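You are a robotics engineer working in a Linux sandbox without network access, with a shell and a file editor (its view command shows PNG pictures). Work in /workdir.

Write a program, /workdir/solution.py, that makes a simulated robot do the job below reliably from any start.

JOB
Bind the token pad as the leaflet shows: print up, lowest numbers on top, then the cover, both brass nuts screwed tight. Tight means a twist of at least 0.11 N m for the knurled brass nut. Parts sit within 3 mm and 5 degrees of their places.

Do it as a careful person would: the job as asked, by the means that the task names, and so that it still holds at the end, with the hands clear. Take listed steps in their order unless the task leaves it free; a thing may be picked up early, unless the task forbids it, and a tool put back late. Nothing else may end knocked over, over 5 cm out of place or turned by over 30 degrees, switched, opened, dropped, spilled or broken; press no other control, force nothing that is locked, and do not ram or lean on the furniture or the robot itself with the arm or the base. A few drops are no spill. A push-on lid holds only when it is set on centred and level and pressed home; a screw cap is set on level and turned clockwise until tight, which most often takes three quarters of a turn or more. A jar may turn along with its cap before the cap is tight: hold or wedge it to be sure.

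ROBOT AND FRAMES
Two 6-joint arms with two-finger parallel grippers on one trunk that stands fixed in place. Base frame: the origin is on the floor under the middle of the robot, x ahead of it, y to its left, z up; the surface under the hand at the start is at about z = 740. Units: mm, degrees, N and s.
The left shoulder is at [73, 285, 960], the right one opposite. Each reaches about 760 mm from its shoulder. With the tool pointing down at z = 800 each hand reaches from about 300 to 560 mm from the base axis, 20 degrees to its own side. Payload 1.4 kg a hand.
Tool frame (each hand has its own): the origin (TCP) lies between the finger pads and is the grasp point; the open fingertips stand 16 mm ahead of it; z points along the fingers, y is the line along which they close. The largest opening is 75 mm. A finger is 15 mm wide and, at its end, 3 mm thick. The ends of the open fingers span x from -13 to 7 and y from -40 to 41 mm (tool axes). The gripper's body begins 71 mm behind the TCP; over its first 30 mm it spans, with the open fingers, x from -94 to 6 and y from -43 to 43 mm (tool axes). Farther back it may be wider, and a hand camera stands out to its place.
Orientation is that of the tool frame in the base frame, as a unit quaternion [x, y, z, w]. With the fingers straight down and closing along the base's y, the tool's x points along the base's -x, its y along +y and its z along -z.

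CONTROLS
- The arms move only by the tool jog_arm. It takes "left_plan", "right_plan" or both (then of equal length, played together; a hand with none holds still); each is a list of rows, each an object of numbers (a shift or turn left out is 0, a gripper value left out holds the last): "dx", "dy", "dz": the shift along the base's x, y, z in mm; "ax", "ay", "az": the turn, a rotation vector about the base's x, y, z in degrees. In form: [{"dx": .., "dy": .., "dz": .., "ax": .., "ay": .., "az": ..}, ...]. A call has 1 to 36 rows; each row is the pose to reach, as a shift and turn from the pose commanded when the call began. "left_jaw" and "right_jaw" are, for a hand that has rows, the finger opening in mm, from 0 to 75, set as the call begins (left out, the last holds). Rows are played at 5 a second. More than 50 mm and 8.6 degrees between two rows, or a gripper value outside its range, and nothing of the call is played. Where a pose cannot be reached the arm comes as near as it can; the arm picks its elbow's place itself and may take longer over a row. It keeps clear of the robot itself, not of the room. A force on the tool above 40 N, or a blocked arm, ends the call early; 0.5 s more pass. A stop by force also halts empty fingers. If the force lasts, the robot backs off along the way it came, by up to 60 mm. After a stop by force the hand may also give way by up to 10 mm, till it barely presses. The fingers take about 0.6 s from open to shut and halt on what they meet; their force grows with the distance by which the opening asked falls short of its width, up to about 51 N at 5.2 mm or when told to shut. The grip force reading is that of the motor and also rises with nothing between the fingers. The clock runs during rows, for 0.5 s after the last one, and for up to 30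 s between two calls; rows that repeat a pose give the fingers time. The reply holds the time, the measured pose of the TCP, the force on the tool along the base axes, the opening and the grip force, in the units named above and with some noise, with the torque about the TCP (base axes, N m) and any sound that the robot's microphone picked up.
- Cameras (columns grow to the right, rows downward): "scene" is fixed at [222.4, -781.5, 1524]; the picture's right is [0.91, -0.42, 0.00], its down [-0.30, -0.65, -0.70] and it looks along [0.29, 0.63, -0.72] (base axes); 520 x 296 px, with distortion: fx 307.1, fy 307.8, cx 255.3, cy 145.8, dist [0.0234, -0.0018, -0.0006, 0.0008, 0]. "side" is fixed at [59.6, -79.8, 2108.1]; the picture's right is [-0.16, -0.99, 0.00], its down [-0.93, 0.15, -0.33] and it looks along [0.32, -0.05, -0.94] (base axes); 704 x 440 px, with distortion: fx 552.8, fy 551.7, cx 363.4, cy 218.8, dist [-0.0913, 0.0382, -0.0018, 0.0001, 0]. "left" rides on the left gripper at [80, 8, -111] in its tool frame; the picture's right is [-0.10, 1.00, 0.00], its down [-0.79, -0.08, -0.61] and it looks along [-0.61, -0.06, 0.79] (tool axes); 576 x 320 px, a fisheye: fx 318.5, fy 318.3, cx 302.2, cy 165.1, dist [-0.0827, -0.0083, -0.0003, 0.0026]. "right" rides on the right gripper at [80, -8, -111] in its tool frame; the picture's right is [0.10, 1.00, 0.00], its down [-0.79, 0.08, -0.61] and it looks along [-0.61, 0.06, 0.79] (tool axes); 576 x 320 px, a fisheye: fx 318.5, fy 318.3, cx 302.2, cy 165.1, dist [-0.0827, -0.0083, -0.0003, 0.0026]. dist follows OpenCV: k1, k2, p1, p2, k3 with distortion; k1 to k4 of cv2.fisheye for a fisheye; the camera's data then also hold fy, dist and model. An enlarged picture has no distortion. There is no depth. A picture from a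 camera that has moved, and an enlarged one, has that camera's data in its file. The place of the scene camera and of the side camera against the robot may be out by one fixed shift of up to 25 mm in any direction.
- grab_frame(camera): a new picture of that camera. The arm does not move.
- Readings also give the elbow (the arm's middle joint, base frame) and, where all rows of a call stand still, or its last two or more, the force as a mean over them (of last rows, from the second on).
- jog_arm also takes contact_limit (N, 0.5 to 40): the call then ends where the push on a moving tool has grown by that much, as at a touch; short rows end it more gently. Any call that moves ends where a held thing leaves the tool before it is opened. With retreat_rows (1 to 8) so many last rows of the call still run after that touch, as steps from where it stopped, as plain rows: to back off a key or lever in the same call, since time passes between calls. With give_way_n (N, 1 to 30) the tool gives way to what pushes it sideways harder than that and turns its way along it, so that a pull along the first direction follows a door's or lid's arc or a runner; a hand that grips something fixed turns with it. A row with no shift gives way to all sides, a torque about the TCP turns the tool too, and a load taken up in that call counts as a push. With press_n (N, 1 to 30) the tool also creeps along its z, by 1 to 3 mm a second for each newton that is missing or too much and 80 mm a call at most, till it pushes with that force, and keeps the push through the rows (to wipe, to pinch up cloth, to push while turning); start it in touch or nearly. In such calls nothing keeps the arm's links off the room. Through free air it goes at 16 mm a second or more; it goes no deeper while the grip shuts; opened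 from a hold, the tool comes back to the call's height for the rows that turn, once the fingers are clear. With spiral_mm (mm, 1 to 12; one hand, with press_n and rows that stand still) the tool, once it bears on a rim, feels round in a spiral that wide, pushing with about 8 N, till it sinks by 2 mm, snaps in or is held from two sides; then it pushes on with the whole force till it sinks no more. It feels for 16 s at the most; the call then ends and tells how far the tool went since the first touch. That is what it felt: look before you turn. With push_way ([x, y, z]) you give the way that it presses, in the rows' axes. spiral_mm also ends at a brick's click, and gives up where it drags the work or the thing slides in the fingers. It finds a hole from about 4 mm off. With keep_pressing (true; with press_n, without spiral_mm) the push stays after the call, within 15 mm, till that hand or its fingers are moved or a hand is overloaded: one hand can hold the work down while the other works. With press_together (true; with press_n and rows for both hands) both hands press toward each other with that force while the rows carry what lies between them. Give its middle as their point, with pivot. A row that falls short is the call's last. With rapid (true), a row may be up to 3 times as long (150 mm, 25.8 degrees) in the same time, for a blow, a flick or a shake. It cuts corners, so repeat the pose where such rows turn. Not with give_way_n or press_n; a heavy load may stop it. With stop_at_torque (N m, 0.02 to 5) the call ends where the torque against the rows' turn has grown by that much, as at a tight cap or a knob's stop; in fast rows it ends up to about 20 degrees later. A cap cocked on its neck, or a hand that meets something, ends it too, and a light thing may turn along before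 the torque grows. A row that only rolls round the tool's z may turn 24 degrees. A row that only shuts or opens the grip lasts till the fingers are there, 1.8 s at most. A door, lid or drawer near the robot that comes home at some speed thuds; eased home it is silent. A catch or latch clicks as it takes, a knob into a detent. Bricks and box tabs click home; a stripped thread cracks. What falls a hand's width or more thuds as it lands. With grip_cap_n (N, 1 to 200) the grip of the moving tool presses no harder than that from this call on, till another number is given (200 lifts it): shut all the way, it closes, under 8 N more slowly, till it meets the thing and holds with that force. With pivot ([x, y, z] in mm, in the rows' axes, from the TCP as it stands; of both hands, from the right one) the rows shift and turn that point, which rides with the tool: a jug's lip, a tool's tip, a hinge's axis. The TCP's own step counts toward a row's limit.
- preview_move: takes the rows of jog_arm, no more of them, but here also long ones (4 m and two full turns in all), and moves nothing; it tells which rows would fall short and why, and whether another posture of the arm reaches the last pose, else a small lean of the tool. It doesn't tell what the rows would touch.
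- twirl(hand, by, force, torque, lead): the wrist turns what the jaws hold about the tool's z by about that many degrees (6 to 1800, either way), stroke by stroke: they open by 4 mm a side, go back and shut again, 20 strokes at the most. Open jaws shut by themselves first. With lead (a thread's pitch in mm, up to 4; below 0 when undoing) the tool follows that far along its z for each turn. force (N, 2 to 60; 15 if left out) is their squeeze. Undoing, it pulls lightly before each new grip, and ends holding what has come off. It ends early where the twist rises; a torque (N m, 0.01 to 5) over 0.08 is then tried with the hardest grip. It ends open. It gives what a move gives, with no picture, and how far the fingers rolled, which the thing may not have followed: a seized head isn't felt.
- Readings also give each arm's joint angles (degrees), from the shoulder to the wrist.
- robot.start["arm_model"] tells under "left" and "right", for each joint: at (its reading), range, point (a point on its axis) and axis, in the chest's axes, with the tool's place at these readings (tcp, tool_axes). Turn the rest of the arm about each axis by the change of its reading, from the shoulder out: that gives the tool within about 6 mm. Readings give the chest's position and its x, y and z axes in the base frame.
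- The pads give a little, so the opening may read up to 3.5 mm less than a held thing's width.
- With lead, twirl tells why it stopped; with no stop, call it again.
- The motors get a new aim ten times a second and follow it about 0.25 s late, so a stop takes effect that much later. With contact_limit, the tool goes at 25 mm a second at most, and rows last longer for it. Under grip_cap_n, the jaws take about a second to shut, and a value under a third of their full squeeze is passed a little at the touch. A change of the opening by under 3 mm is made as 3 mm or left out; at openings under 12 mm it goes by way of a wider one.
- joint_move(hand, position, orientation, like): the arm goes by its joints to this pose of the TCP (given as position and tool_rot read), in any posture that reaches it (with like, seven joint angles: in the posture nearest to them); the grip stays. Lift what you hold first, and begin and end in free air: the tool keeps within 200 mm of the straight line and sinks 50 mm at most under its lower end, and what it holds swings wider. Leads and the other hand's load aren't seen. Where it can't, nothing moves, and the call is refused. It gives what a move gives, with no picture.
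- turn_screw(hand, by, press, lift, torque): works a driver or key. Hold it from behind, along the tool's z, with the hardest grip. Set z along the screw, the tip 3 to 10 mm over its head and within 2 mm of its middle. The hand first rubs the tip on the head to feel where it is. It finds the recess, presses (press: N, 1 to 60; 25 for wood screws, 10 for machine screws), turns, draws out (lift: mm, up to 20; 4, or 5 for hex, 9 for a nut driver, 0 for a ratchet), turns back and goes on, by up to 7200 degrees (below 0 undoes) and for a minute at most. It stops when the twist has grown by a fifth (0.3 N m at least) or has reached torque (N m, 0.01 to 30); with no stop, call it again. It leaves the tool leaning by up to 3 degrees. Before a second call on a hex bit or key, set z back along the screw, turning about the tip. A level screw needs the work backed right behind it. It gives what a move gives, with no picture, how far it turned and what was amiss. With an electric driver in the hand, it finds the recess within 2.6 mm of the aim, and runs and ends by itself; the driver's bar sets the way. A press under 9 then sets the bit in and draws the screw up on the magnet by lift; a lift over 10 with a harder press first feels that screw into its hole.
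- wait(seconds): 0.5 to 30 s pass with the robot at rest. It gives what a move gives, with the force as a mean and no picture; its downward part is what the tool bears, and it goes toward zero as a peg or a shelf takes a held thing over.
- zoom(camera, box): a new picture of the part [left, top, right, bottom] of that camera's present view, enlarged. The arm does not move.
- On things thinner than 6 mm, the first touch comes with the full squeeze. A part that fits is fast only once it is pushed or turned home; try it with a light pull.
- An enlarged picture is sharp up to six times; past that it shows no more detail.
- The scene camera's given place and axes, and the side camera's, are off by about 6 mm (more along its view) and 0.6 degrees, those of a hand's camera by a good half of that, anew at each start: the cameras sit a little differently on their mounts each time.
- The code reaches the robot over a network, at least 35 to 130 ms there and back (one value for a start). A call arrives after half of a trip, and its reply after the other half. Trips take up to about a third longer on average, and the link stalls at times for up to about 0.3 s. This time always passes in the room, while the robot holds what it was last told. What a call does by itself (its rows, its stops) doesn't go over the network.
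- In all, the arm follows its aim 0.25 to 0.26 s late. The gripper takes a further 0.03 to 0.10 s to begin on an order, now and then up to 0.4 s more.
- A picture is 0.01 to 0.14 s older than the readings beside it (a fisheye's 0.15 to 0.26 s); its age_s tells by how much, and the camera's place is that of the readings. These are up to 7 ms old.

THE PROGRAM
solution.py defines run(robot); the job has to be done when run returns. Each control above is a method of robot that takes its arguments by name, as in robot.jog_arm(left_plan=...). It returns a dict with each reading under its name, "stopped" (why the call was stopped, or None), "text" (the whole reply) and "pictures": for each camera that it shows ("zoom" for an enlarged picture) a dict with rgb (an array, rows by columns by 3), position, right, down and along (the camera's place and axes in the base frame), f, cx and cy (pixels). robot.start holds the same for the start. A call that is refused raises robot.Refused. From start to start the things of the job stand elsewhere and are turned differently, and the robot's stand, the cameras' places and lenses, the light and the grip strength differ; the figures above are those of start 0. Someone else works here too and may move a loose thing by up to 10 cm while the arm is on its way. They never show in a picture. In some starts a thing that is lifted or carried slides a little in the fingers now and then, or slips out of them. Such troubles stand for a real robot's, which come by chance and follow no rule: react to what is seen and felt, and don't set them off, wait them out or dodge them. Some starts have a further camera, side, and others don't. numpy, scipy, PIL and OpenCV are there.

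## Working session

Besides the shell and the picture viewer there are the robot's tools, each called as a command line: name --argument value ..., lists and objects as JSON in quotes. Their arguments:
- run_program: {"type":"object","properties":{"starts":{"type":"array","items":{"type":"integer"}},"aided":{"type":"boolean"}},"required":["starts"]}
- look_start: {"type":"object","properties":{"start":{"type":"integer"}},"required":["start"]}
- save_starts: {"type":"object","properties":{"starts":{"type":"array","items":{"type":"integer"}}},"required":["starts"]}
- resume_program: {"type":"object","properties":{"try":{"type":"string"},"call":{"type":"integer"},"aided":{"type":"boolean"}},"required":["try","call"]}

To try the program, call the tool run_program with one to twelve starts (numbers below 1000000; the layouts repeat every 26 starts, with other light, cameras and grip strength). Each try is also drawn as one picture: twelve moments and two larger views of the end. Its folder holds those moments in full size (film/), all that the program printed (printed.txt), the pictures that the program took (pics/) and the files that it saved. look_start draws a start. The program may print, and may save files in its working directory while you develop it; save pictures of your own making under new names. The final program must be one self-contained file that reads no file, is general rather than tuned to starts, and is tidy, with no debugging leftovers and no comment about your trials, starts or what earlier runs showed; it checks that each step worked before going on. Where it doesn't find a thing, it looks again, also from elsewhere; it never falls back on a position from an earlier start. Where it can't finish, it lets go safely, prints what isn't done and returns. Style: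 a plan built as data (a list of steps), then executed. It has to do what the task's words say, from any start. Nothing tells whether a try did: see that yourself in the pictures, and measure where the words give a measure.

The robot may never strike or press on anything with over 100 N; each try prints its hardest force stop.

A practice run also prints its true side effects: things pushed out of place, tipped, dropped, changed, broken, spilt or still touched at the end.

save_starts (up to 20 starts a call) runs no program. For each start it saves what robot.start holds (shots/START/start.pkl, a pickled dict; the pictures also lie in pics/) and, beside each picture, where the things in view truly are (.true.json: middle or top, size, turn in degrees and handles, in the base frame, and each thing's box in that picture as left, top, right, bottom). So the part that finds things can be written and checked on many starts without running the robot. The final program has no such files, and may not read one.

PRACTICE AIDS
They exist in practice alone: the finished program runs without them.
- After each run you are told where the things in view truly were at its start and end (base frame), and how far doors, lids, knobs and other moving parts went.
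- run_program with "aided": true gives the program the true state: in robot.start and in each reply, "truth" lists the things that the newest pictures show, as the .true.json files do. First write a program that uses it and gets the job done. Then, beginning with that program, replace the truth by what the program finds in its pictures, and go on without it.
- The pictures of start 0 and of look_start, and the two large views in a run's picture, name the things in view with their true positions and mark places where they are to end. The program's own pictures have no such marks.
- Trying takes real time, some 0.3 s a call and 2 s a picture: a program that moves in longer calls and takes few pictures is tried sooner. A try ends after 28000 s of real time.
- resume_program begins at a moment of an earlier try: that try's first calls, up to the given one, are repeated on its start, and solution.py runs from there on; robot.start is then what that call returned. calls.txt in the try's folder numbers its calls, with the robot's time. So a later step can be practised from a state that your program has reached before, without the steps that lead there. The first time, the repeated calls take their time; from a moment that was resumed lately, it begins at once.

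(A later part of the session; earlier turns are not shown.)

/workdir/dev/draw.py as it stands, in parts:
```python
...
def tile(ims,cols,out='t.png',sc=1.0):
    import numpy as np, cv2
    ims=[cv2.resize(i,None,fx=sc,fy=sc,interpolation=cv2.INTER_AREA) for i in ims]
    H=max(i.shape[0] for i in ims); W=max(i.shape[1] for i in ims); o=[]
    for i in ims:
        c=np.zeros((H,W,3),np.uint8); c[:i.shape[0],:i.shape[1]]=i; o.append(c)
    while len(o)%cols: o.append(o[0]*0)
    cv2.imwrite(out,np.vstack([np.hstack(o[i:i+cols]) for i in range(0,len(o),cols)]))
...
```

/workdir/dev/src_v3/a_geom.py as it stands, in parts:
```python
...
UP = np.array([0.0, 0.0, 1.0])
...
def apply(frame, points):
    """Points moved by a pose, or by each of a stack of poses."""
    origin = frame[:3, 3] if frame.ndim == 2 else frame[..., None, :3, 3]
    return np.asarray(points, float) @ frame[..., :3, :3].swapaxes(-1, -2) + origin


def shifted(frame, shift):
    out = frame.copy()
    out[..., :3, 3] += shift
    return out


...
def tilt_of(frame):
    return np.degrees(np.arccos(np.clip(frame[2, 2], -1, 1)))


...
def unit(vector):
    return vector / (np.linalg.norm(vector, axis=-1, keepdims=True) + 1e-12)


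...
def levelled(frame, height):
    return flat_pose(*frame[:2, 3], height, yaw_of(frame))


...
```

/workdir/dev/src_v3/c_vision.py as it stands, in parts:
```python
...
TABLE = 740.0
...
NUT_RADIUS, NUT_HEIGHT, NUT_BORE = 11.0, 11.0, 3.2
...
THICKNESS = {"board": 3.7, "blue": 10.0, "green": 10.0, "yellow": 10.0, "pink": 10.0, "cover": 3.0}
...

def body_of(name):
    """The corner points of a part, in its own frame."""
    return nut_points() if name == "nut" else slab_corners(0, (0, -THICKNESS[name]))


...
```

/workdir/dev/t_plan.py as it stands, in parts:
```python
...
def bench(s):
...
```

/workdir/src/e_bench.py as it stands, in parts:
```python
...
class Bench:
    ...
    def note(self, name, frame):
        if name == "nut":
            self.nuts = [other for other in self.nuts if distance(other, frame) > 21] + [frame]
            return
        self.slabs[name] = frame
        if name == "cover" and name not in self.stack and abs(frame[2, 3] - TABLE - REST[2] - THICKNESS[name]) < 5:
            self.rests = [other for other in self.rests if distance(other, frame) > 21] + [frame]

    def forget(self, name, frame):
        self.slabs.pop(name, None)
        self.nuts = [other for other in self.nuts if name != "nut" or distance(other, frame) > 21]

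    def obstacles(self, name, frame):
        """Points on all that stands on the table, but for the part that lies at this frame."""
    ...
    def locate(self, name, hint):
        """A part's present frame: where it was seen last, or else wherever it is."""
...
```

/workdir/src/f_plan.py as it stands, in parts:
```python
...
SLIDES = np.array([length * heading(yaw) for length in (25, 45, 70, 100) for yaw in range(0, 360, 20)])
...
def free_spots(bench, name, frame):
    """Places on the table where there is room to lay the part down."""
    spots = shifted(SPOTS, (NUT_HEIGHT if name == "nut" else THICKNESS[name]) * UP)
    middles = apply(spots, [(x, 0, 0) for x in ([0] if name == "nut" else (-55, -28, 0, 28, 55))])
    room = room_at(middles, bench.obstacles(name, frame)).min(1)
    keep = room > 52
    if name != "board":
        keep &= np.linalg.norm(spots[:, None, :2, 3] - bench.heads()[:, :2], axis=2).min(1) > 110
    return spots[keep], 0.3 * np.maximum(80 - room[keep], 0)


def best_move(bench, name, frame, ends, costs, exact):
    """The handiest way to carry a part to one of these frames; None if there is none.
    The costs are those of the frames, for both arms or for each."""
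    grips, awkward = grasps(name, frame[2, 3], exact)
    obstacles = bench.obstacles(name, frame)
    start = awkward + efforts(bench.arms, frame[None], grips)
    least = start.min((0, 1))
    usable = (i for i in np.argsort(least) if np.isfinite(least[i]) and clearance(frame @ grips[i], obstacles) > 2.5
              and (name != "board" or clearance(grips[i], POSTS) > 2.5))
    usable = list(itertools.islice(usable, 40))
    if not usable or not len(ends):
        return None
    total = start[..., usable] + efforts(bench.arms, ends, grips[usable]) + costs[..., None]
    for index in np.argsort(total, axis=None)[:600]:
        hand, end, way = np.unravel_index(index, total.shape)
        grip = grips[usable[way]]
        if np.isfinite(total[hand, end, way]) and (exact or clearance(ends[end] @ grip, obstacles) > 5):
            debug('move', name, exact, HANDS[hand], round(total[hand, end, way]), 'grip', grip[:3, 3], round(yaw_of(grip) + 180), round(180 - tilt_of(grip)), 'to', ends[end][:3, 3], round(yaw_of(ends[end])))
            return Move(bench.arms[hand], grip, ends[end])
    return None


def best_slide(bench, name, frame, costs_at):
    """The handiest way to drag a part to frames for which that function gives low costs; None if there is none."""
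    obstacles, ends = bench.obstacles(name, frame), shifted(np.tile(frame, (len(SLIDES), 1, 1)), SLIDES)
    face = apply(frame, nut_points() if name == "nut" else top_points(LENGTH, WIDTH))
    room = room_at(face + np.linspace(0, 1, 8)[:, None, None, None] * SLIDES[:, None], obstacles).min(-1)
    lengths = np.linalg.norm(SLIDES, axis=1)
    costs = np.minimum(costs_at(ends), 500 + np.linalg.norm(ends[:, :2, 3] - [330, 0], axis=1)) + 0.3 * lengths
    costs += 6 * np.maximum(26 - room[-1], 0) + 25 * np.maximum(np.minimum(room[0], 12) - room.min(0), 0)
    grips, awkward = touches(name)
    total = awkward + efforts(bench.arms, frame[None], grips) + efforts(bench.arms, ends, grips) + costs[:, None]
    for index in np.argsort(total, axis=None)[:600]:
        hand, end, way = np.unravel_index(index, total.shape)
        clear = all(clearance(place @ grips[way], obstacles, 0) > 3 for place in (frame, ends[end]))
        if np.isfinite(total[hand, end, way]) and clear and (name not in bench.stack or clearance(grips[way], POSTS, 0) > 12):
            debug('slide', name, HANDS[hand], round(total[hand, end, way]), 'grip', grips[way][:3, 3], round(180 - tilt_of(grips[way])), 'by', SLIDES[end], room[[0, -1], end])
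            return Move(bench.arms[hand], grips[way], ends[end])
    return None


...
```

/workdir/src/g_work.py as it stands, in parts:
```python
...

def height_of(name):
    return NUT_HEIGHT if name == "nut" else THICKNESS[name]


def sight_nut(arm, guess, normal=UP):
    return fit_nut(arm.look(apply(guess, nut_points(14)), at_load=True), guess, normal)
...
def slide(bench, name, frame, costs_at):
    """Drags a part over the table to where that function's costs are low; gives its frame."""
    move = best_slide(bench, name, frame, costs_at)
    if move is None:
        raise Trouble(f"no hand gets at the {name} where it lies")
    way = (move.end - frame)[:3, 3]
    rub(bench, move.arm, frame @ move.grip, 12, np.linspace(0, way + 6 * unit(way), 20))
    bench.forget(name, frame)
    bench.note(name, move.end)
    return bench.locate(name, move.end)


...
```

run_program --starts '[0,7,17,20]'

```text
start 0: the program ran to its end; ended at 282 s after 160 calls; force stops 0; side effects: none; picture: runs/039_start0/film.png
truly, at the start (base frame, mm): back board middle [492.0, -178.0, 767.0], turned -77.0 degrees; blue token wad middle [608.0, 23.0, 745.0], turned -124.0 degrees; green token wad middle [321.0, -291.0, 745.0], turned 174.0 degrees; yellow token wad middle [329.0, -61.0, 745.0], turned 60.0 degrees; pink token wad middle [480.0, -463.0, 745.0], turned -11.0 degrees; red pad cover middle [601.0, -179.0, 755.0], turned -84.0 degrees; knurled brass nut middle [648.0, 178.0, 745.0], turned -53.0 degrees; knurled brass nut middle [663.0, -483.0, 745.0], turned 33.0 degrees; cover rest middle [601.0, -179.0, 747.0], turned -84.0 degrees
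truly, at the end (base frame, mm): back board middle [469.0, -189.0, 767.0], turned -83.0 degrees; blue token wad middle [598.0, 18.0, 745.0], turned -125.0 degrees; green token wad middle [321.0, -291.0, 745.0], turned 174.0 degrees; yellow token wad middle [329.0, -61.0, 745.0], turned 60.0 degrees; pink token wad middle [472.0, -448.0, 745.0], turned -8.0 degrees; red pad cover middle [570.0, -180.0, 750.0], turned -84.0 degrees; knurled brass nut middle [648.0, 178.0, 745.0], turned -53.0 degrees; knurled brass nut middle [662.0, -484.0, 745.0], turned 32.0 degrees; cover rest middle [606.0, -178.0, 747.0], turned -84.0 degrees; leaflet middle [816.0, -121.0, 873.0], turned -94.0 degrees
real 205 calls 160

start 7: the program ran to its end; ended at 290 s after 160 calls; force stops 0; side effects: none; picture: runs/039_start7/film.png
truly, at the start (base frame, mm): back board middle [545.0, -218.0, 767.0], turned -58.0 degrees; blue token wad middle [693.0, 317.0, 745.0], turned -72.0 degrees; green token wad middle [459.0, -35.0, 745.0], turned -54.0 degrees; yellow token wad middle [543.0, 173.0, 745.0], turned -139.0 degrees; pink token wad middle [415.0, -384.0, 745.0], turned 84.0 degrees; red pad cover middle [578.0, -26.0, 755.0], turned -87.0 degrees; knurled brass nut middle [390.0, 358.0, 745.0], turned 106.0 degrees; knurled brass nut middle [610.0, -364.0, 745.0], turned -57.0 degrees; cover rest middle [578.0, -26.0, 747.0], turned -87.0 degrees
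truly, at the end (base frame, mm): back board middle [478.0, -220.0, 767.0], turned -58.0 degrees; blue token wad middle [607.0, 349.0, 745.0], turned -57.0 degrees; green token wad middle [459.0, -35.0, 745.0], turned -54.0 degrees; yellow token wad middle [524.0, 172.0, 745.0], turned -141.0 degrees; pink token wad middle [415.0, -384.0, 745.0], turned 84.0 degrees; red pad cover middle [583.0, -52.0, 755.0], turned -97.0 degrees; knurled brass nut middle [390.0, 358.0, 745.0], turned 106.0 degrees; knurled brass nut middle [545.0, -362.0, 745.0], turned -56.0 degrees; cover rest middle [578.0, -26.0, 747.0], turned -87.0 degrees; leaflet middle [865.0, 52.0, 873.0], turned -93.0 degrees
real 210 calls 160

start 17: the program ran to its end; ended at 291 s after 160 calls; force stops 0; side effects: none; picture: runs/039_start17/film.png
truly, at the start (base frame, mm): back board middle [516.0, -98.0, 767.0], turned -119.0 degrees; blue token wad middle [578.0, 242.0, 745.0], turned -112.0 degrees; green token wad middle [317.0, -237.0, 745.0], turned 26.0 degrees; yellow token wad middle [424.0, 82.0, 745.0], turned -112.0 degrees; pink token wad middle [535.0, -440.0, 745.0], turned 53.0 degrees; red pad cover middle [683.0, -171.0, 755.0], turned -65.0 degrees; knurled brass nut middle [380.0, 249.0, 745.0], turned -68.0 degrees; knurled brass nut middle [519.0, -207.0, 745.0], turned 57.0 degrees
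truly, at the end (base frame, mm): back board middle [423.0, -100.0, 767.0], turned -119.0 degrees; blue token wad middle [540.0, 240.0, 745.0], turned -117.0 degrees; green token wad middle [317.0, -237.0, 745.0], turned 26.0 degrees; yellow token wad middle [424.0, 82.0, 745.0], turned -112.0 degrees; pink token wad middle [517.0, -437.0, 745.0], turned 48.0 degrees; red pad cover middle [655.0, -181.0, 751.0], turned -66.0 degrees; knurled brass nut middle [380.0, 249.0, 745.0], turned -68.0 degrees; knurled brass nut middle [513.0, -216.0, 745.0], turned 57.0 degrees; cover rest middle [687.0, -169.0, 747.0], turned -66.0 degrees; leaflet middle [867.0, -213.0, 873.0], turned -93.0 degrees
real 209 calls 160

start 20: the program ran to its end; ended at 283 s after 162 calls; force stops 0; side effects: none; picture: runs/039_start20/film.png
truly, at the start (base frame, mm): back board middle [478.0, -94.0, 767.0], turned 146.0 degrees; blue token wad middle [635.0, 126.0, 745.0], turned -104.0 degrees; green token wad middle [370.0, -351.0, 745.0], turned 29.0 degrees; yellow token wad middle [400.0, 198.0, 745.0], turned 58.0 degrees; pink token wad middle [592.0, -368.0, 745.0], turned 15.0 degrees; red pad cover middle [630.0, -59.0, 755.0], turned -87.0 degrees; knurled brass nut middle [402.0, 58.0, 745.0], turned 20.0 degrees; knurled brass nut middle [588.0, -267.0, 745.0], turned 42.0 degrees
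truly, at the end (base frame, mm): back board middle [429.0, -137.0, 767.0], turned 145.0 degrees; blue token wad middle [562.0, 155.0, 745.0], turned -63.0 degrees; green token wad middle [370.0, -351.0, 745.0], turned 29.0 degrees; yellow token wad middle [400.0, 198.0, 745.0], turned 58.0 degrees; pink token wad middle [583.0, -371.0, 745.0], turned 14.0 degrees; red pad cover middle [601.0, -52.0, 752.0], turned -87.0 degrees; knurled brass nut middle [402.0, 58.0, 745.0], turned 20.0 degrees; knurled brass nut middle [586.0, -266.0, 745.0], turned 46.0 degrees; cover rest middle [631.0, -58.0, 747.0], turned -87.0 degrees; leaflet middle [847.0, -23.0, 873.0], turned -91.0 degrees
real 202 calls 162
```

```bash
cd /workdir && for s in 0 7 17 20; do echo == $s; grep -E "slide|rub|SLID|Trouble" runs/039_start$s/dbg.txt | cut -c1-140; grep -E "fit .* cover" runs/039_start$s/dbg.txt | tail -2| cut -c1-140; done
```

```text
== 0
89 slide blue left 73 grip [ 21.79 -10.13  16.76] 40 by [-23.49  -8.55   0.  ] [51.26 44.92]
93 rub [ 5.8  -2.93 -0.52 -0.62 -1.48 -0.  ] [-2.2  1.5  2.4]
94 rubbed [-12.21 -11.66  -0.26  -0.97  -3.7    0.56] [ 4.9 -1.6  0.9]
100 SLID blue [-10.24  -5.56   0.36   0.     0.01  -0.95]
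104 slide pink right 12 grip [20.  0. 16.] 0 by [-12.5   21.65   0.  ] [97.66 74.33]
108 rub [ 0.26 -0.04 -1.01  0.   -0.02  0.06] [-4.5  1.2  4.9]
109 rubbed [-1.25 11.45 -0.42 -1.8  -3.09 -0.7 ] [ 6.3 -4.9  3.7]
115 SLID pink [-7.8  13.96 -0.28  0.07  0.01  3.07]
118 slide nut right 78 grip [-10.04   8.42  11.63] 55 by [-23.49  -8.55   0.  ] [108.42  86.45]
122 rub [ 4.04 -1.4  -1.97 -0.62 -1.49 -0.06] [-2.2  0.7  1.7]
123 rubbed [-25.66 -10.19 -12.18  -0.62  -0.64   0.19] [ 2.9 -0.2 -0.6]
131 SLID nut [-0.65 -0.73  0.    0.    0.   -0.  ]
134 slide board right 32 grip [ 20. -14.  16.] 0 by [-42.29 -15.39   0.  ] [44.23 40.58]
138 rub [ 0.92  0.48 -0.28  0.02 -0.51  0.12] [1.8 0.6 6.6]
139 rubbed [-23.14  -9.52  -0.21   1.24  -5.52   0.29] [3.9 0.8 5.6]
145 SLID board [-22.45 -10.75   0.36   0.12   0.01  -5.34]
148 slide cover right 66 grip [21.17 -6.66 17.46] 25 by [-45.   0.   0.] [45.98 30.72]
152 rub [ 3.41  1.21 -1.18  0.35 -0.71  0.14] [-0.2  0.5  3.1]
153 rubbed [-44.22   0.35 -12.61   0.06  -1.1    0.07] [2.9 0.9 0.4]
159 SLID cover [-31.43  -2.23  -6.07   2.09 -16.92   0.61]
148 fit right cover True [0.54 1.   0.93 1.   1.   1.  ] [ 607.32 -179.87  757.34] -84.58 tilt 0.49 [0.95 1.  ]
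159 fit right cover True [0.58 1.   0.91 1.   1.   1.  ] [ 575.89 -182.11  751.27] -83.95 tilt 17.51 [0.93 1.  ]
== 7
87 slide blue left 144 grip [-26.55 -11.35  11.63] 55 by [-93.97  34.2    0.  ] [80.3  30.34]
91 rub [ 5.81  0.9  -1.04  0.11 -1.59 -0.05] [-2.6 -0.8  2.6]
92 rubbed [-88.56  34.73  -1.88  -0.17  -2.72  -0.26] [ 2.9 -0.3 -0.1]
100 SLID blue [-86.39  32.37   0.33   0.05   0.02  15.54]
103 slide yellow left 28 grip [20.  0. 16.] 0 by [-25.   0.   0.] [52.   71.13]
107 rub [ 1.73 -0.13 -0.62  0.01 -0.24 -0.09] [0.8 1.2 5.9]
108 rubbed [-6.27 -0.87 -0.44 -1.11 -4.99  0.59] [7.  0.9 3.4]
114 SLID yellow [-19.03  -1.58  -0.08  -0.04   0.01  -1.53]
119 slide nut right 41 grip [-6.76  0.   17.46] 25 by [-70.   0.   0.] [76.23 57.69]
123 rub [ 3.32 -0.44  0.85  0.3  -0.72  0.02] [-1.4 -0.3  3.8]
124 rubbed [-53.52  -1.27  -0.59  -0.17  -4.53  -0.05] [8.5 0.2 1. ]
130 SLID nut [-70.87   1.33   0.     0.     0.    -0.  ]
133 slide board right 56 grip [-20.   0.  16.] 0 by [-70.   0.   0.] [46.83 36.57]
137 rub [ 1.96 -0.08 -0.81  0.14 -0.27 -0.03] [-0.7  0.2  4.9]
138 rubbed [-49.27   1.41  -0.48   0.98  -5.08  -0.47] [ 5.1 -0.1  3.8]
144 SLID board [-67.88  -1.55  -0.21  -0.06   0.03   0.04]
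147 slide cover right 95 grip [56.17 -6.66 17.46] 25 by [ -4.34 -24.62   0.  ] [30.85 25.3 ]
151 rub [ 1.2   1.39 -1.67  0.27 -0.54 -0.09] [-3.4 -0.8  3.9]
152 rubbed [  1.39 -23.06  -6.53   1.66  -1.17   0.11] [4.8 2.7 0.2]
159 SLID cover [  6.9  -24.98   0.95  -0.14   0.06  -9.81]
147 fit right cover True [0.88 1.   0.91 1.   1.   1.  ] [573.86 -29.64 757.7 ] -87.03 tilt 0.18 [0.95 1.  ]
159 fit right cover True [1. 1. 1. 1. 1. 1.] [580.76 -54.63 758.65] -96.84 tilt 0.18 [0.96 1.  ]
== 17
88 slide blue left 38 grip [ 20. -14.  16.] 0 by [-45.   0.   0.] [63.91 40.09]
92 rub [ 1.73  0.69 -0.7  -0.07 -0.43 -0.13] [1.  0.4 5.9]
93 rubbed [-28.    -0.01  -0.47  -0.52  -4.74   0.36] [2.9 0.1 3.6]
99 SLID blue [-39.03  -1.34  -0.02   0.03  -0.07  -4.91]
103 slide pink right 12 grip [-20.   0.  16.] 0 by [-23.49   8.55   0.  ] [150.53 138.  ]
107 rub [ 1.1  -0.33 -0.99 -0.24 -0.25 -0.03] [-1.3  0.5  5. ]
108 rubbed [-7.61  3.28 -0.28 -1.47 -4.81 -0.01] [ 8.  -2.1  0.5]
114 SLID pink [-17.67   3.35  -0.1   -0.05  -0.06  -5.35]
117 slide nut right 7 grip [ 0.  0. 16.] 0 by [-12.5  -21.65   0.  ] [23.24 41.  ]
121 rub [ 1.05  0.02 -0.63  0.13  0.04 -0.11] [-4.3 -0.1  4.4]
122 rubbed [ -3.07 -12.8   -0.41   2.78  -2.35  -0.41] [2.1 2.8 4.1]
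129 SLID nut [-5.69 -8.93  0.    0.    0.    0.  ]
132 slide board right 138 grip [20.  0. 16.] 0 by [-100.    0.    0.] [29.92 18.51]
136 rub [ 1.33  0.79  0.29  0.16 -0.47 -0.04] [0.6 2.3 7. ]
137 rubbed [-78.63   7.02   0.83   1.6   -5.94  -0.11] [6.2 4.  4.2]
143 SLID board [-92.93  -1.92  -0.29   0.08  -0.11   0.12]
146 slide cover right 103 grip [-21.79 -10.13  16.76] 40 by [-93.97 -34.2    0.  ] [134.9   35.38]
150 rub [ 5.5   1.23 -0.56  0.39 -1.41  0.04] [-2.   0.   2.1]
151 rubbed [-96.2  -34.7  -15.67   0.23  -0.6   -0.17] [ 2.5  1.1 -0.3]
159 SLID cover [-26.99  -9.7   -4.94   7.76 -17.31  -0.98]
157 fit right cover True [0.   0.17 0.86 0.82 0.19 0.06] [ 614.3  -174.27  786.58] 114.04 tilt 4.95 [0.94 0.02]
159 fit right cover True [1.   0.38 0.98 1.   1.   1.  ] [ 647.47 -176.33  751.99] -65.54 tilt 19.34 [0.93 1.  ]
== 20
89 slide blue left 77 grip [-21.79 -10.13  16.76] 40 by [-93.97  34.2    0.  ] [31.12 71.71]
93 rub [ 5.94 -2.32 -1.47 -0.44 -1.42 -0.06] [-0.8  0.5  2.2]
94 rubbed [-85.04  27.83  -1.51  -1.36  -3.71  -0.49] [ 2.9 -1.1  0.8]
100 SLID blue [-72.46  29.12   0.16   0.19   0.14  40.81]
104 slide pink right 34 grip [-55.   0.  16.] 0 by [-23.49  -8.55   0.  ] [60.73 51.4 ]
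108 rub [ 1.18  0.03 -0.39 -0.01 -0.22  0.07] [ 0.7 -1.4  5.5]
109 rubbed [-6.6  -5.64 -0.28  0.72 -4.77 -0.01] [2.8 0.4 3. ]
115 SLID pink [-8.37 -3.15  0.07  0.07  0.1  -1.01]
118 slide nut right 35 grip [-6.35  2.31 17.46] 25 by [-45.   0.   0.] [62.09 73.08]
122 rub [ 1.8  -0.37 -0.43  0.18 -0.19  0.13] [-0.4 -0.5  4.6]
123 rubbed [-43.51  -1.64 -10.73   0.03  -1.63  -0.2 ] [ 2.7 -0.2  0.2]
130 SLID nut [-1.79  0.63  0.    0.    0.   -0.  ]
133 slide board right 27 grip [-20.   0.  16.] 0 by [-53.62 -45.     0.  ] [ 47.89 100.67]
137 rub [-0.02  0.78  0.26 -0.08 -0.13  0.06] [-2.5 -1.1  6.6]
138 rubbed [-34.07 -35.31  -0.01   2.01  -5.05   0.66] [-1.2  0.9  5.7]
144 SLID board [-49.61 -43.17  -0.27   0.01   0.15  -0.63]
148 slide cover right 97 grip [ 21.79 -10.13  16.76] 40 by [-93.97  34.2    0.  ] [67.61 28.68]
152 rub [ 5.3   2.38 -1.24  0.7  -1.62  0.01] [-0.9 -0.2  1.5]
153 rubbed [-97.25  34.48 -17.36  -0.01  -0.54  -0.33] [ 4.7  1.8 -0.9]
161 SLID cover [-28.41   6.62  -4.35   1.37 -20.98   0.48]
160 fit right cover False [0.12 0.42 0.98 0.07 0.   0.  ] [594.99 -53.32 754.82] 92.22 tilt 2.86 [0.42 0.  ]
161 fit right cover True [1.   1.   0.68 1.   1.   1.  ] [600.48 -53.52 753.28] -86.74 tilt 21.18 [0.43 1.  ]
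```

```bash
cd /workdir && python3 - <<'E'
def sub(p,a,b):
    s=open(p).read(); assert s.count(a)==1,(p,a,s.count(a)); open(p,'w').write(s.replace(a,b))
P='src/f_plan.py'
sub(P,'''    least = start.min((0, 1))
''','''    least = start.min((0, 1))
    if tilt_of(frame) > 5:
        least[apply(frame @ grips, [(0, -40, 16), (0, 40, 16)])[..., 2].min(1) < TABLE - 1] = np.inf
''')
sub(P,'''    obstacles, ends = bench.obstacles(name, frame), shifted(np.tile(frame, (len(SLIDES), 1, 1)), SLIDES)
''','''    obstacles, ends = bench.obstacles(name, frame), shifted(np.tile(frame, (len(SLIDES), 1, 1)), SLIDES)
    ends[:, 2, 3] = frame[2, 3] if name in bench.stack else TABLE + height_of(name)
''')
W='src/g_work.py'
sub(W,'''def height_of(name):
    return NUT_HEIGHT if name == "nut" else THICKNESS[name]


''','')
sub('src/c_vision.py','''def body_of(name):''','''def height_of(name):
    return NUT_HEIGHT if name == "nut" else THICKNESS[name]


def body_of(name):''')
sub(P,'''(NUT_HEIGHT if name == "nut" else THICKNESS[name]) * UP''','''height_of(name) * UP''')
sub(W,'''way + 6 * unit(way), 20))
    bench.forget(name, frame)
    bench.note(name, move.end)
    return bench.locate(name, move.end)''','''way + 14 * unit(way * [1, 1, 0]), 20))
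    end = levelled(move.end, move.end[2, 3])
    bench.forget(name, frame)
    bench.note(name, end)
    return bench.locate(name, end)''')
E
./mk.sh
```

```text
(no output)
```

run_program --starts '[27,29,33,35,36,41,42,43,44,45,46,47]'

```text
start 27: the program ran to its end; ended at 1602 s after 977 calls; force stops 0; side effects: none; picture: runs/040_start27/film.png
truly, at the start (base frame, mm): back board middle [453.0, 80.0, 767.0], turned -84.0 degrees; blue token wad middle [681.0, 407.0, 745.0], turned 24.0 degrees; green token wad middle [588.0, -180.0, 745.0], turned -74.0 degrees; yellow token wad middle [453.0, 386.0, 745.0], turned -45.0 degrees; pink token wad middle [318.0, 40.0, 745.0], turned 156.0 degrees; red pad cover middle [584.0, 37.0, 755.0], turned -81.0 degrees; knurled brass nut middle [424.0, 215.0, 745.0], turned -19.0 degrees; knurled brass nut middle [659.0, 68.0, 745.0], turned -69.0 degrees
truly, at the end (base frame, mm): back board middle [397.0, 71.0, 767.0], turned -57.0 degrees; blue token wad middle [398.0, 71.0, 749.0], turned -57.0 degrees; green token wad middle [397.0, 71.0, 759.0], turned -57.0 degrees; yellow token wad middle [397.0, 72.0, 769.0], turned -57.0 degrees; pink token wad middle [397.0, 71.0, 779.0], turned -57.0 degrees; red pad cover middle [397.0, 72.0, 785.0], turned -57.0 degrees; knurled brass nut middle [383.0, 124.0, 792.0], turned 32.0 degrees; knurled brass nut middle [440.0, 37.0, 792.0], turned -151.0 degrees
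Trouble: the nut isn't down on the cover
Done: the pad is bound
real 1734 calls 977

start 29: the program ran to its end; ended at 1514 s after 841 calls; force stops 0; side effects: none; picture: runs/040_start29/film.png
truly, at the start (base frame, mm): back board middle [437.0, -53.0, 767.0], turned 28.0 degrees; blue token wad middle [600.0, 133.0, 745.0], turned 114.0 degrees; green token wad middle [434.0, -371.0, 745.0], turned -137.0 degrees; yellow token wad middle [424.0, 179.0, 745.0], turned 168.0 degrees; pink token wad middle [593.0, -268.0, 745.0], turned 118.0 degrees; red pad cover middle [582.0, -77.0, 755.0], turned -104.0 degrees; knurled brass nut middle [504.0, 326.0, 745.0], turned 44.0 degrees; knurled brass nut middle [368.0, -251.0, 745.0], turned -129.0 degrees; cover rest middle [582.0, -77.0, 747.0], turned -104.0 degrees
truly, at the end (base frame, mm): back board middle [411.0, -66.0, 767.0], turned 99.0 degrees; blue token wad middle [410.0, -66.0, 749.0], turned 100.0 degrees; green token wad middle [411.0, -66.0, 759.0], turned 99.0 degrees; yellow token wad middle [411.0, -66.0, 769.0], turned 99.0 degrees; pink token wad middle [411.0, -66.0, 779.0], turned 99.0 degrees; red pad cover middle [411.0, -66.0, 785.0], turned 100.0 degrees; knurled brass nut middle [385.0, -17.0, 792.0], turned 92.0 degrees; knurled brass nut middle [402.0, -120.0, 792.0], turned -11.0 degrees
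Done: the pad is bound
real 1652 calls 841

start 33: the program ran to its end; ended at 1632 s after 939 calls; force stops 0; side effects: none; picture: runs/040_start33/film.png
truly, at the start (base frame, mm): back board middle [545.0, -218.0, 767.0], turned -58.0 degrees; blue token wad middle [693.0, 317.0, 745.0], turned -72.0 degrees; green token wad middle [459.0, -35.0, 745.0], turned -54.0 degrees; yellow token wad middle [543.0, 173.0, 745.0], turned -139.0 degrees; pink token wad middle [415.0, -384.0, 745.0], turned 84.0 degrees; red pad cover middle [578.0, -26.0, 755.0], turned -87.0 degrees; knurled brass nut middle [390.0, 358.0, 745.0], turned 106.0 degrees; knurled brass nut middle [610.0, -364.0, 745.0], turned -57.0 degrees; cover rest middle [578.0, -26.0, 747.0], turned -87.0 degrees
truly, at the end (base frame, mm): back board middle [508.0, -232.0, 767.0], turned 90.0 degrees; blue token wad middle [508.0, -232.0, 749.0], turned 90.0 degrees; green token wad middle [508.0, -232.0, 759.0], turned 89.0 degrees; yellow token wad middle [508.0, -232.0, 769.0], turned 89.0 degrees; pink token wad middle [508.0, -231.0, 779.0], turned 90.0 degrees; red pad cover middle [508.0, -232.0, 785.0], turned 90.0 degrees; knurled brass nut middle [491.0, -180.0, 792.0], turned 115.0 degrees; knurled brass nut middle [490.0, -284.0, 792.0], turned 35.0 degrees
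Trouble: the left hand can't reach that far
Done: the pad is bound
real 1728 calls 939

start 35: the program ran to its end; ended at 1550 s after 893 calls; force stops 0; side effects: none; picture: runs/040_start35/film.png
truly, at the start (base frame, mm): back board middle [509.0, -59.0, 767.0], turned 99.0 degrees; blue token wad middle [540.0, 213.0, 745.0], turned 31.0 degrees; green token wad middle [416.0, -325.0, 745.0], turned -174.0 degrees; yellow token wad middle [364.0, -122.0, 745.0], turned -157.0 degrees; pink token wad middle [656.0, -317.0, 745.0], turned -78.0 degrees; red pad cover middle [618.0, -6.0, 755.0], turned -74.0 degrees; knurled brass nut middle [345.0, 94.0, 745.0], turned -20.0 degrees; knurled brass nut middle [480.0, -182.0, 745.0], turned 54.0 degrees
truly, at the end (base frame, mm): back board middle [370.0, 28.0, 767.0], turned 17.0 degrees; blue token wad middle [369.0, 28.0, 749.0], turned 17.0 degrees; green token wad middle [370.0, 28.0, 759.0], turned 17.0 degrees; yellow token wad middle [369.0, 27.0, 769.0], turned 17.0 degrees; pink token wad middle [369.0, 28.0, 779.0], turned 17.0 degrees; red pad cover middle [369.0, 28.0, 785.0], turned 17.0 degrees; knurled brass nut middle [315.0, 29.0, 792.0], turned -111.0 degrees; knurled brass nut middle [415.0, 59.0, 792.0], turned 166.0 degrees
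Done: the pad is bound
real 1654 calls 893

start 36: the program ran to its end; ended at 1479 s after 843 calls; force stops 0; side effects: none; picture: runs/040_start36/film.png
truly, at the start (base frame, mm): back board middle [576.0, -227.0, 767.0], turned -127.0 degrees; blue token wad middle [321.0, 37.0, 745.0], turned -40.0 degrees; green token wad middle [324.0, -187.0, 745.0], turned 150.0 degrees; yellow token wad middle [274.0, 238.0, 745.0], turned -125.0 degrees; pink token wad middle [367.0, -422.0, 745.0], turned -163.0 degrees; red pad cover middle [555.0, 57.0, 755.0], turned -93.0 degrees; knurled brass nut middle [481.0, -26.0, 745.0], turned -72.0 degrees; knurled brass nut middle [482.0, -250.0, 745.0], turned 176.0 degrees; cover rest middle [555.0, 57.0, 747.0], turned -93.0 degrees
truly, at the end (base frame, mm): back board middle [437.0, -143.0, 767.0], turned 121.0 degrees; blue token wad middle [437.0, -143.0, 749.0], turned 121.0 degrees; green token wad middle [437.0, -143.0, 759.0], turned 121.0 degrees; yellow token wad middle [437.0, -143.0, 769.0], turned 121.0 degrees; pink token wad middle [437.0, -143.0, 779.0], turned 122.0 degrees; red pad cover middle [437.0, -143.0, 785.0], turned 122.0 degrees; knurled brass nut middle [395.0, -107.0, 792.0], turned -150.0 degrees; knurled brass nut middle [450.0, -196.0, 792.0], turned -68.0 degrees
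Trouble: the cover slipped from the right hand
Trouble: the cover slipped from the right hand
Done: the pad is bound
real 1607 calls 843

start 41: the program ran to its end; ended at 1488 s after 886 calls; force stops 0; side effects: none; picture: runs/040_start41/film.png
truly, at the start (base frame, mm): back board middle [400.0, -106.0, 767.0], turned -121.0 degrees; blue token wad middle [571.0, 44.0, 745.0], turned -75.0 degrees; green token wad middle [483.0, -292.0, 745.0], turned 29.0 degrees; yellow token wad middle [563.0, 222.0, 745.0], turned 64.0 degrees; pink token wad middle [682.0, -454.0, 745.0], turned -176.0 degrees; red pad cover middle [664.0, -89.0, 755.0], turned -93.0 degrees; knurled brass nut middle [394.0, 76.0, 745.0], turned 125.0 degrees; knurled brass nut middle [663.0, -270.0, 745.0], turned 132.0 degrees
truly, at the end (base frame, mm): back board middle [402.0, -94.0, 767.0], turned -130.0 degrees; blue token wad middle [402.0, -95.0, 749.0], turned -130.0 degrees; green token wad middle [402.0, -94.0, 759.0], turned -130.0 degrees; yellow token wad middle [402.0, -94.0, 769.0], turned -130.0 degrees; pink token wad middle [402.0, -94.0, 779.0], turned -130.0 degrees; red pad cover middle [402.0, -94.0, 785.0], turned -130.0 degrees; knurled brass nut middle [449.0, -66.0, 792.0], turned 69.0 degrees; knurled brass nut middle [382.0, -145.0, 792.0], turned 137.0 degrees
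Trouble: the right hand can't reach that far
Done: the pad is bound
real 1726 calls 886

start 42: the program ran to its end; ended at 1554 s after 922 calls; force stops 0; side effects: none; picture: runs/040_start42/film.png
truly, at the start (base frame, mm): back board middle [519.0, -85.0, 767.0], turned -76.0 degrees; blue token wad middle [336.0, 141.0, 745.0], turned 133.0 degrees; green token wad middle [351.0, -183.0, 745.0], turned -19.0 degrees; yellow token wad middle [376.0, -30.0, 745.0], turned 108.0 degrees; pink token wad middle [549.0, -299.0, 745.0], turned 61.0 degrees; red pad cover middle [611.0, -73.0, 755.0], turned -92.0 degrees; knurled brass nut middle [498.0, 126.0, 745.0], turned 97.0 degrees; knurled brass nut middle [669.0, -332.0, 745.0], turned 136.0 degrees; cover rest middle [611.0, -73.0, 747.0], turned -92.0 degrees
truly, at the end (base frame, mm): back board middle [463.0, -313.0, 767.0], turned 6.0 degrees; blue token wad middle [462.0, -312.0, 749.0], turned 6.0 degrees; green token wad middle [463.0, -312.0, 759.0], turned 6.0 degrees; yellow token wad middle [462.0, -313.0, 769.0], turned 5.0 degrees; pink token wad middle [462.0, -313.0, 779.0], turned 5.0 degrees; red pad cover middle [462.0, -313.0, 785.0], turned 5.0 degrees; knurled brass nut middle [513.0, -291.0, 792.0], turned 35.0 degrees; knurled brass nut middle [409.0, -301.0, 792.0], turned 70.0 degrees
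Trouble: no hand can take the nut to the pad
Done: the pad is bound
real 1670 calls 922

start 43: the program ran to its end; ended at 1598 s after 935 calls; force stops 0; side effects: none; picture: runs/040_start43/film.png
truly, at the start (base frame, mm): back board middle [516.0, -98.0, 767.0], turned -119.0 degrees; blue token wad middle [578.0, 242.0, 745.0], turned -112.0 degrees; green token wad middle [317.0, -237.0, 745.0], turned 26.0 degrees; yellow token wad middle [424.0, 82.0, 745.0], turned -112.0 degrees; pink token wad middle [535.0, -440.0, 745.0], turned 53.0 degrees; red pad cover middle [683.0, -171.0, 755.0], turned -65.0 degrees; knurled brass nut middle [380.0, 249.0, 745.0], turned -68.0 degrees; knurled brass nut middle [519.0, -207.0, 745.0], turned 57.0 degrees
truly, at the end (base frame, mm): back board middle [356.0, -131.0, 767.0], turned 77.0 degrees; blue token wad middle [356.0, -131.0, 749.0], turned 77.0 degrees; green token wad middle [355.0, -132.0, 759.0], turned 77.0 degrees; yellow token wad middle [356.0, -132.0, 769.0], turned 77.0 degrees; pink token wad middle [356.0, -132.0, 779.0], turned 77.0 degrees; red pad cover middle [356.0, -132.0, 785.0], turned 77.0 degrees; knurled brass nut middle [351.0, -77.0, 792.0], turned -131.0 degrees; knurled brass nut middle [327.0, -178.0, 792.0], turned -39.0 degrees
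Trouble: the green slipped from the right hand
Done: the pad is bound
real 1716 calls 935

start 44: the program ran to its end; ended at 1617 s after 896 calls; force stops 0; side effects: none; picture: runs/040_start44/film.png
truly, at the start (base frame, mm): back board middle [434.0, 162.0, 767.0], turned -21.0 degrees; blue token wad middle [616.0, 91.0, 745.0], turned -166.0 degrees; green token wad middle [402.0, -330.0, 745.0], turned -83.0 degrees; yellow token wad middle [321.0, -8.0, 745.0], turned 161.0 degrees; pink token wad middle [620.0, -262.0, 745.0], turned -49.0 degrees; red pad cover middle [531.0, -60.0, 755.0], turned -111.0 degrees; knurled brass nut middle [567.0, 212.0, 745.0], turned -7.0 degrees; knurled brass nut middle [585.0, -499.0, 745.0], turned -168.0 degrees; cover rest middle [531.0, -60.0, 747.0], turned -111.0 degrees
truly, at the end (base frame, mm): back board middle [455.0, 160.0, 767.0], turned -35.0 degrees; blue token wad middle [455.0, 161.0, 749.0], turned -35.0 degrees; green token wad middle [455.0, 160.0, 759.0], turned -35.0 degrees; yellow token wad middle [455.0, 160.0, 769.0], turned -35.0 degrees; pink token wad middle [455.0, 160.0, 779.0], turned -35.0 degrees; red pad cover middle [455.0, 160.0, 785.0], turned -35.0 degrees; knurled brass nut middle [507.0, 144.0, 792.0], turned -74.0 degrees; knurled brass nut middle [423.0, 204.0, 792.0], turned 17.0 degrees
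Done: the pad is bound
real 1695 calls 896

start 45: the program ran to its end; ended at 469 s after 299 calls; force stops 0; side effects: none; picture: runs/040_start45/film.png
truly, at the start (base frame, mm): back board middle [485.0, 65.0, 767.0], turned -132.0 degrees; blue token wad middle [615.0, 340.0, 745.0], turned -54.0 degrees; green token wad middle [364.0, -203.0, 745.0], turned -73.0 degrees; yellow token wad middle [404.0, 311.0, 745.0], turned -74.0 degrees; pink token wad middle [617.0, -106.0, 745.0], turned 44.0 degrees; red pad cover middle [635.0, 130.0, 755.0], turned -62.0 degrees; knurled brass nut middle [490.0, 337.0, 745.0], turned -36.0 degrees; knurled brass nut middle [254.0, 30.0, 745.0], turned -75.0 degrees
truly, at the end (base frame, mm): back board middle [420.0, 91.0, 767.0], turned 60.0 degrees; blue token wad middle [514.0, 361.0, 752.0], turned -78.0 degrees; green token wad middle [364.0, -203.0, 745.0], turned -73.0 degrees; yellow token wad middle [404.0, 311.0, 745.0], turned -74.0 degrees; pink token wad middle [617.0, -106.0, 745.0], turned 44.0 degrees; red pad cover middle [635.0, 130.0, 755.0], turned -62.0 degrees; knurled brass nut middle [492.0, 334.0, 745.0], turned -42.0 degrees; knurled brass nut middle [254.0, 30.0, 745.0], turned -75.0 degrees
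Trouble: the blue isn't where it was
Trouble: the blue isn't where it was
Trouble: the blue isn't where it was
Trouble: the blue isn't where it was
Trouble: the fingers don't get down beside the blue
Trouble: the blue isn't where it was
Trouble: the blue isn't where it was
Trouble: the blue isn't where it was
Not done: put the blue wad on the posts; put the green wad on the posts; put the yellow wad on the posts; put the pink wad on the posts; put the cover on; screw the first nut tight; screw the second nut tight
real 376 calls 299

start 46: the program ran to its end; ended at 1499 s after 876 calls; force stops 0; side effects: none; picture: runs/040_start46/film.png
truly, at the start (base frame, mm): back board middle [478.0, -94.0, 767.0], turned 146.0 degrees; blue token wad middle [635.0, 126.0, 745.0], turned -104.0 degrees; green token wad middle [370.0, -351.0, 745.0], turned 29.0 degrees; yellow token wad middle [400.0, 198.0, 745.0], turned 58.0 degrees; pink token wad middle [592.0, -368.0, 745.0], turned 15.0 degrees; red pad cover middle [630.0, -59.0, 755.0], turned -87.0 degrees; knurled brass nut middle [402.0, 58.0, 745.0], turned 20.0 degrees; knurled brass nut middle [588.0, -267.0, 745.0], turned 42.0 degrees
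truly, at the end (base frame, mm): back board middle [439.0, -78.0, 767.0], turned 107.0 degrees; blue token wad middle [440.0, -78.0, 749.0], turned 107.0 degrees; green token wad middle [440.0, -78.0, 759.0], turned 107.0 degrees; yellow token wad middle [440.0, -78.0, 769.0], turned 107.0 degrees; pink token wad middle [439.0, -78.0, 779.0], turned 107.0 degrees; red pad cover middle [440.0, -78.0, 785.0], turned 107.0 degrees; knurled brass nut middle [438.0, -133.0, 792.0], turned -57.0 degrees; knurled brass nut middle [408.0, -33.0, 792.0], turned 81.0 degrees
Trouble: the blue slipped from the left hand
Trouble: the blue slipped from the right hand
Trouble: the right hand can't reach that far
Done: the pad is bound
real 1630 calls 876

start 47: the program ran to its end; ended at 1602 s after 892 calls; force stops 0; side effects: none; picture: runs/040_start47/film.png
truly, at the start (base frame, mm): back board middle [463.0, 4.0, 767.0], turned -91.0 degrees; blue token wad middle [619.0, 367.0, 745.0], turned -17.0 degrees; green token wad middle [333.0, -40.0, 745.0], turned -103.0 degrees; yellow token wad middle [376.0, 205.0, 745.0], turned -62.0 degrees; pink token wad middle [644.0, -168.0, 745.0], turned 90.0 degrees; red pad cover middle [603.0, 35.0, 755.0], turned -103.0 degrees; knurled brass nut middle [512.0, 199.0, 745.0], turned -40.0 degrees; knurled brass nut middle [411.0, -136.0, 745.0], turned 117.0 degrees; cover rest middle [603.0, 35.0, 747.0], turned -103.0 degrees
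truly, at the end (base frame, mm): back board middle [479.0, -90.0, 767.0], turned 120.0 degrees; blue token wad middle [418.0, -239.0, 745.0], turned -20.0 degrees; green token wad middle [333.0, -40.0, 745.0], turned -103.0 degrees; yellow token wad middle [376.0, 205.0, 745.0], turned -62.0 degrees; pink token wad middle [644.0, -168.0, 745.0], turned 90.0 degrees; red pad cover middle [603.0, 35.0, 755.0], turned -103.0 degrees; knurled brass nut middle [512.0, 199.0, 745.0], turned -40.0 degrees; knurled brass nut middle [411.0, -136.0, 745.0], turned 117.0 degrees
Trouble: the blue doesn't go onto the posts
Trouble: the blue doesn't go onto the posts
Trouble: the blue doesn't go onto the posts
Trouble: the blue doesn't go onto the posts
Trouble: the blue doesn't go onto the posts
Trouble: the blue doesn't go onto the posts
Trouble: the blue doesn't go onto the posts
Trouble: the blue doesn't go onto the posts
Not done: put the blue wad on the posts; put the green wad on the posts; put the yellow wad on the posts; put the pink wad on the posts; put the cover on; screw the first nut tight; screw the second nut tight
real 1366 calls 892
```

```bash
cd /workdir; grep -nE "move|Trouble|fit .* blue|at grasp|shut|slide" runs/040_start45/dbg.txt | cut -c1-150 | sed -n 6,48p
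```

```text
72:94 shut [ 0.48  0.17  0.23 -0.01 -0.04  0.04] 53.2 16.3
85:115 fit left blue True [1. 1. 1. 1. 1. 1.] [625.79 339.75 751.49] -53.8 tilt 0.33 [0.99 0.61]
88:115 move blue False left 48 grip [-6.36  0.    8.26] 360 45 to [520. 300. 750.] -80
89:119 fit left blue True [0.83 1.   1.   1.   1.   1.  ] [626.27 339.85 749.42] -53.91 tilt 0.35 [0.97 0.69]
91:122 fit left blue True [0.75 0.   0.39 0.77 0.   1.  ] [641.1  428.09 749.61] -55.62 tilt 0.19 [0.64 0.67]
94:Trouble: the blue isn't where it was
95:127 fit left blue True [1. 1. 1. 1. 1. 1.] [641.03 428.3  750.37] -55.25 tilt 0.3 [0.98 0.61]
98:127 move blue False left 94 grip [-6.17 -1.54  8.26] 14 45 to [520. 360. 750.] -80
99:130 fit left blue True [0.79 1.   1.   1.   1.   1.  ] [639.53 427.36 752.59] -55.47 tilt 0.24 [0.98 0.67]
101:133 fit left blue True [0.79 1.   1.   1.   1.   1.  ] [639.28 428.29 751.07] -55.33 tilt 0.07 [0.92 0.81]
103:134 at grasp [-0.94 -0.   -2.56  0.07  0.2   0.11] [-3.5 -1.4  0.4]
104:135 shut [ 1.14  0.18 -2.    0.29 -0.19 -0.15] 53.2 16.4
105:139 fit left blue True [0.83 0.96 0.5  0.66 0.69 0.31] [640.07 422.8  831.04] -41.55 tilt 1.68 []
107:142 fit left blue True [0.92 0.92 0.59 0.64 0.88 0.62] [522.24 362.9  832.95] -79.75 tilt 1.23 []
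111:150 fit left blue True [0.04 0.21 0.95 0.91 0.44 0.19] [520.35 357.29 753.62] 100.14 tilt 1.89 [0.95 0.17]
112:153 fit left blue True [1.   0.46 0.98 0.98 1.   0.94] [523.17 359.75 756.55] -79.74 tilt 15.76 [0.92 0.64]
115:153 move blue False left 95 grip [-5.67 -2.89  8.26] 27 45 to [520. 360. 750.] -80
116:156 fit left blue True [0.79 1.   1.   0.84 1.   1.  ] [523.37 359.69 756.42] -79.85 tilt 16.06 [0.85 0.56]
119:159 fit left blue True [0.67 1.   0.82 0.55 0.81 1.  ] [523.36 360.05 756.54] -79.86 tilt 16.11 [0.72 0.72]
124:162 at grasp [-0.14 -0.63 -0.06  0.15  0.11 -0.14] [-1.1  0.4  1.6]
125:163 shut [-0.84  0.17 -2.39  0.2   0.21 -0.17] 53.2 16.3
126:167 fit left blue True [0.83 1.   0.64 0.68 0.94 0.94] [526.82 349.73 838.52] -52.99 tilt 15.15 []
128:170 fit left blue True [0.79 1.   0.66 0.66 1.   1.  ] [520.06 361.41 826.81] -80.16 tilt 0.42 []
132:178 fit left blue True [0.79 1.   1.   1.   1.   1.  ] [522.03 360.63 756.81] -80.06 tilt 16.54 [0.95 0.39]
135:178 move blue False left 95 grip [-5.67 -2.89  8.26] 27 45 to [520. 360. 750.] -80
136:181 fit left blue True [0.75 1.   1.   0.95 1.   1.  ] [522.79 360.33 756.69] -80.08 tilt 16.31 [0.85 0.67]
139:184 fit left blue False [0.17 0.04 0.86 0.14 0.19 0.5 ] [527.55 353.06 749.7 ] -81.61 tilt 9.79 [0.73 0.58]
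140:Trouble: the blue isn't where it was
141:189 fit left blue True [1.   0.58 0.98 0.98 1.   0.94] [522.86 360.19 756.64] -80.0 tilt 16.03 [0.89 0.69]
145:189 move blue False left 95 grip [-5.67 -2.89  8.26] 27 45 to [520. 360. 750.] -80
146:192 fit left blue True [0.79 1.   1.   0.86 0.94 1.  ] [522.96 360.65 756.5 ] -80.06 tilt 16.3 [0.84 0.58]
149:195 fit left blue True [0.71 1.   0.84 0.59 0.88 0.94] [523.   361.05 756.44] -80.03 tilt 16.31 [0.73 0.61]
154:198 at grasp [ 0.54 -0.62  0.01  0.03 -0.11  0.11] [-1.6 -1.6  1. ]
155:199 shut [ 0.43 -0.43 -1.35 -0.03  0.03  0.05] 53.2 16.6
156:204 fit left blue True [0.79 1.   0.61 0.7  1.   0.94] [526.74 350.18 838.14] -51.47 tilt 14.4 []
158:207 fit left blue True [0.83 1.   0.66 0.7  1.   1.  ] [522.85 363.21 829.15] -80.0 tilt 1.05 []
162:215 fit left blue True [0.75 1.   1.   1.   1.   1.  ] [522.75 360.26 756.61] -80.64 tilt 16.45 [0.94 0.53]
165:215 move blue False left 95 grip [-5.67 -2.89  8.26] 27 45 to [520. 360. 750.] -80
166:218 fit left blue True [0.75 1.   1.   0.82 1.   1.  ] [523.39 360.04 756.5 ] -80.68 tilt 16.23 [0.84 0.61]
169:221 fit left blue False [0.38 0.12 0.89 0.   0.25 0.88] [525.57 356.26 752.83] -81.68 tilt 12.96 [0.72 0.64]
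170:Trouble: the blue isn't where it was
171:226 fit left blue True [1.   0.54 0.98 0.95 1.   0.94] [523.22 360.02 756.68] -80.57 tilt 15.93 [0.89 0.67]
175:226 move blue False left 95 grip [-5.67 -2.89  8.26] 27 45 to [520. 360. 750.] -80
```

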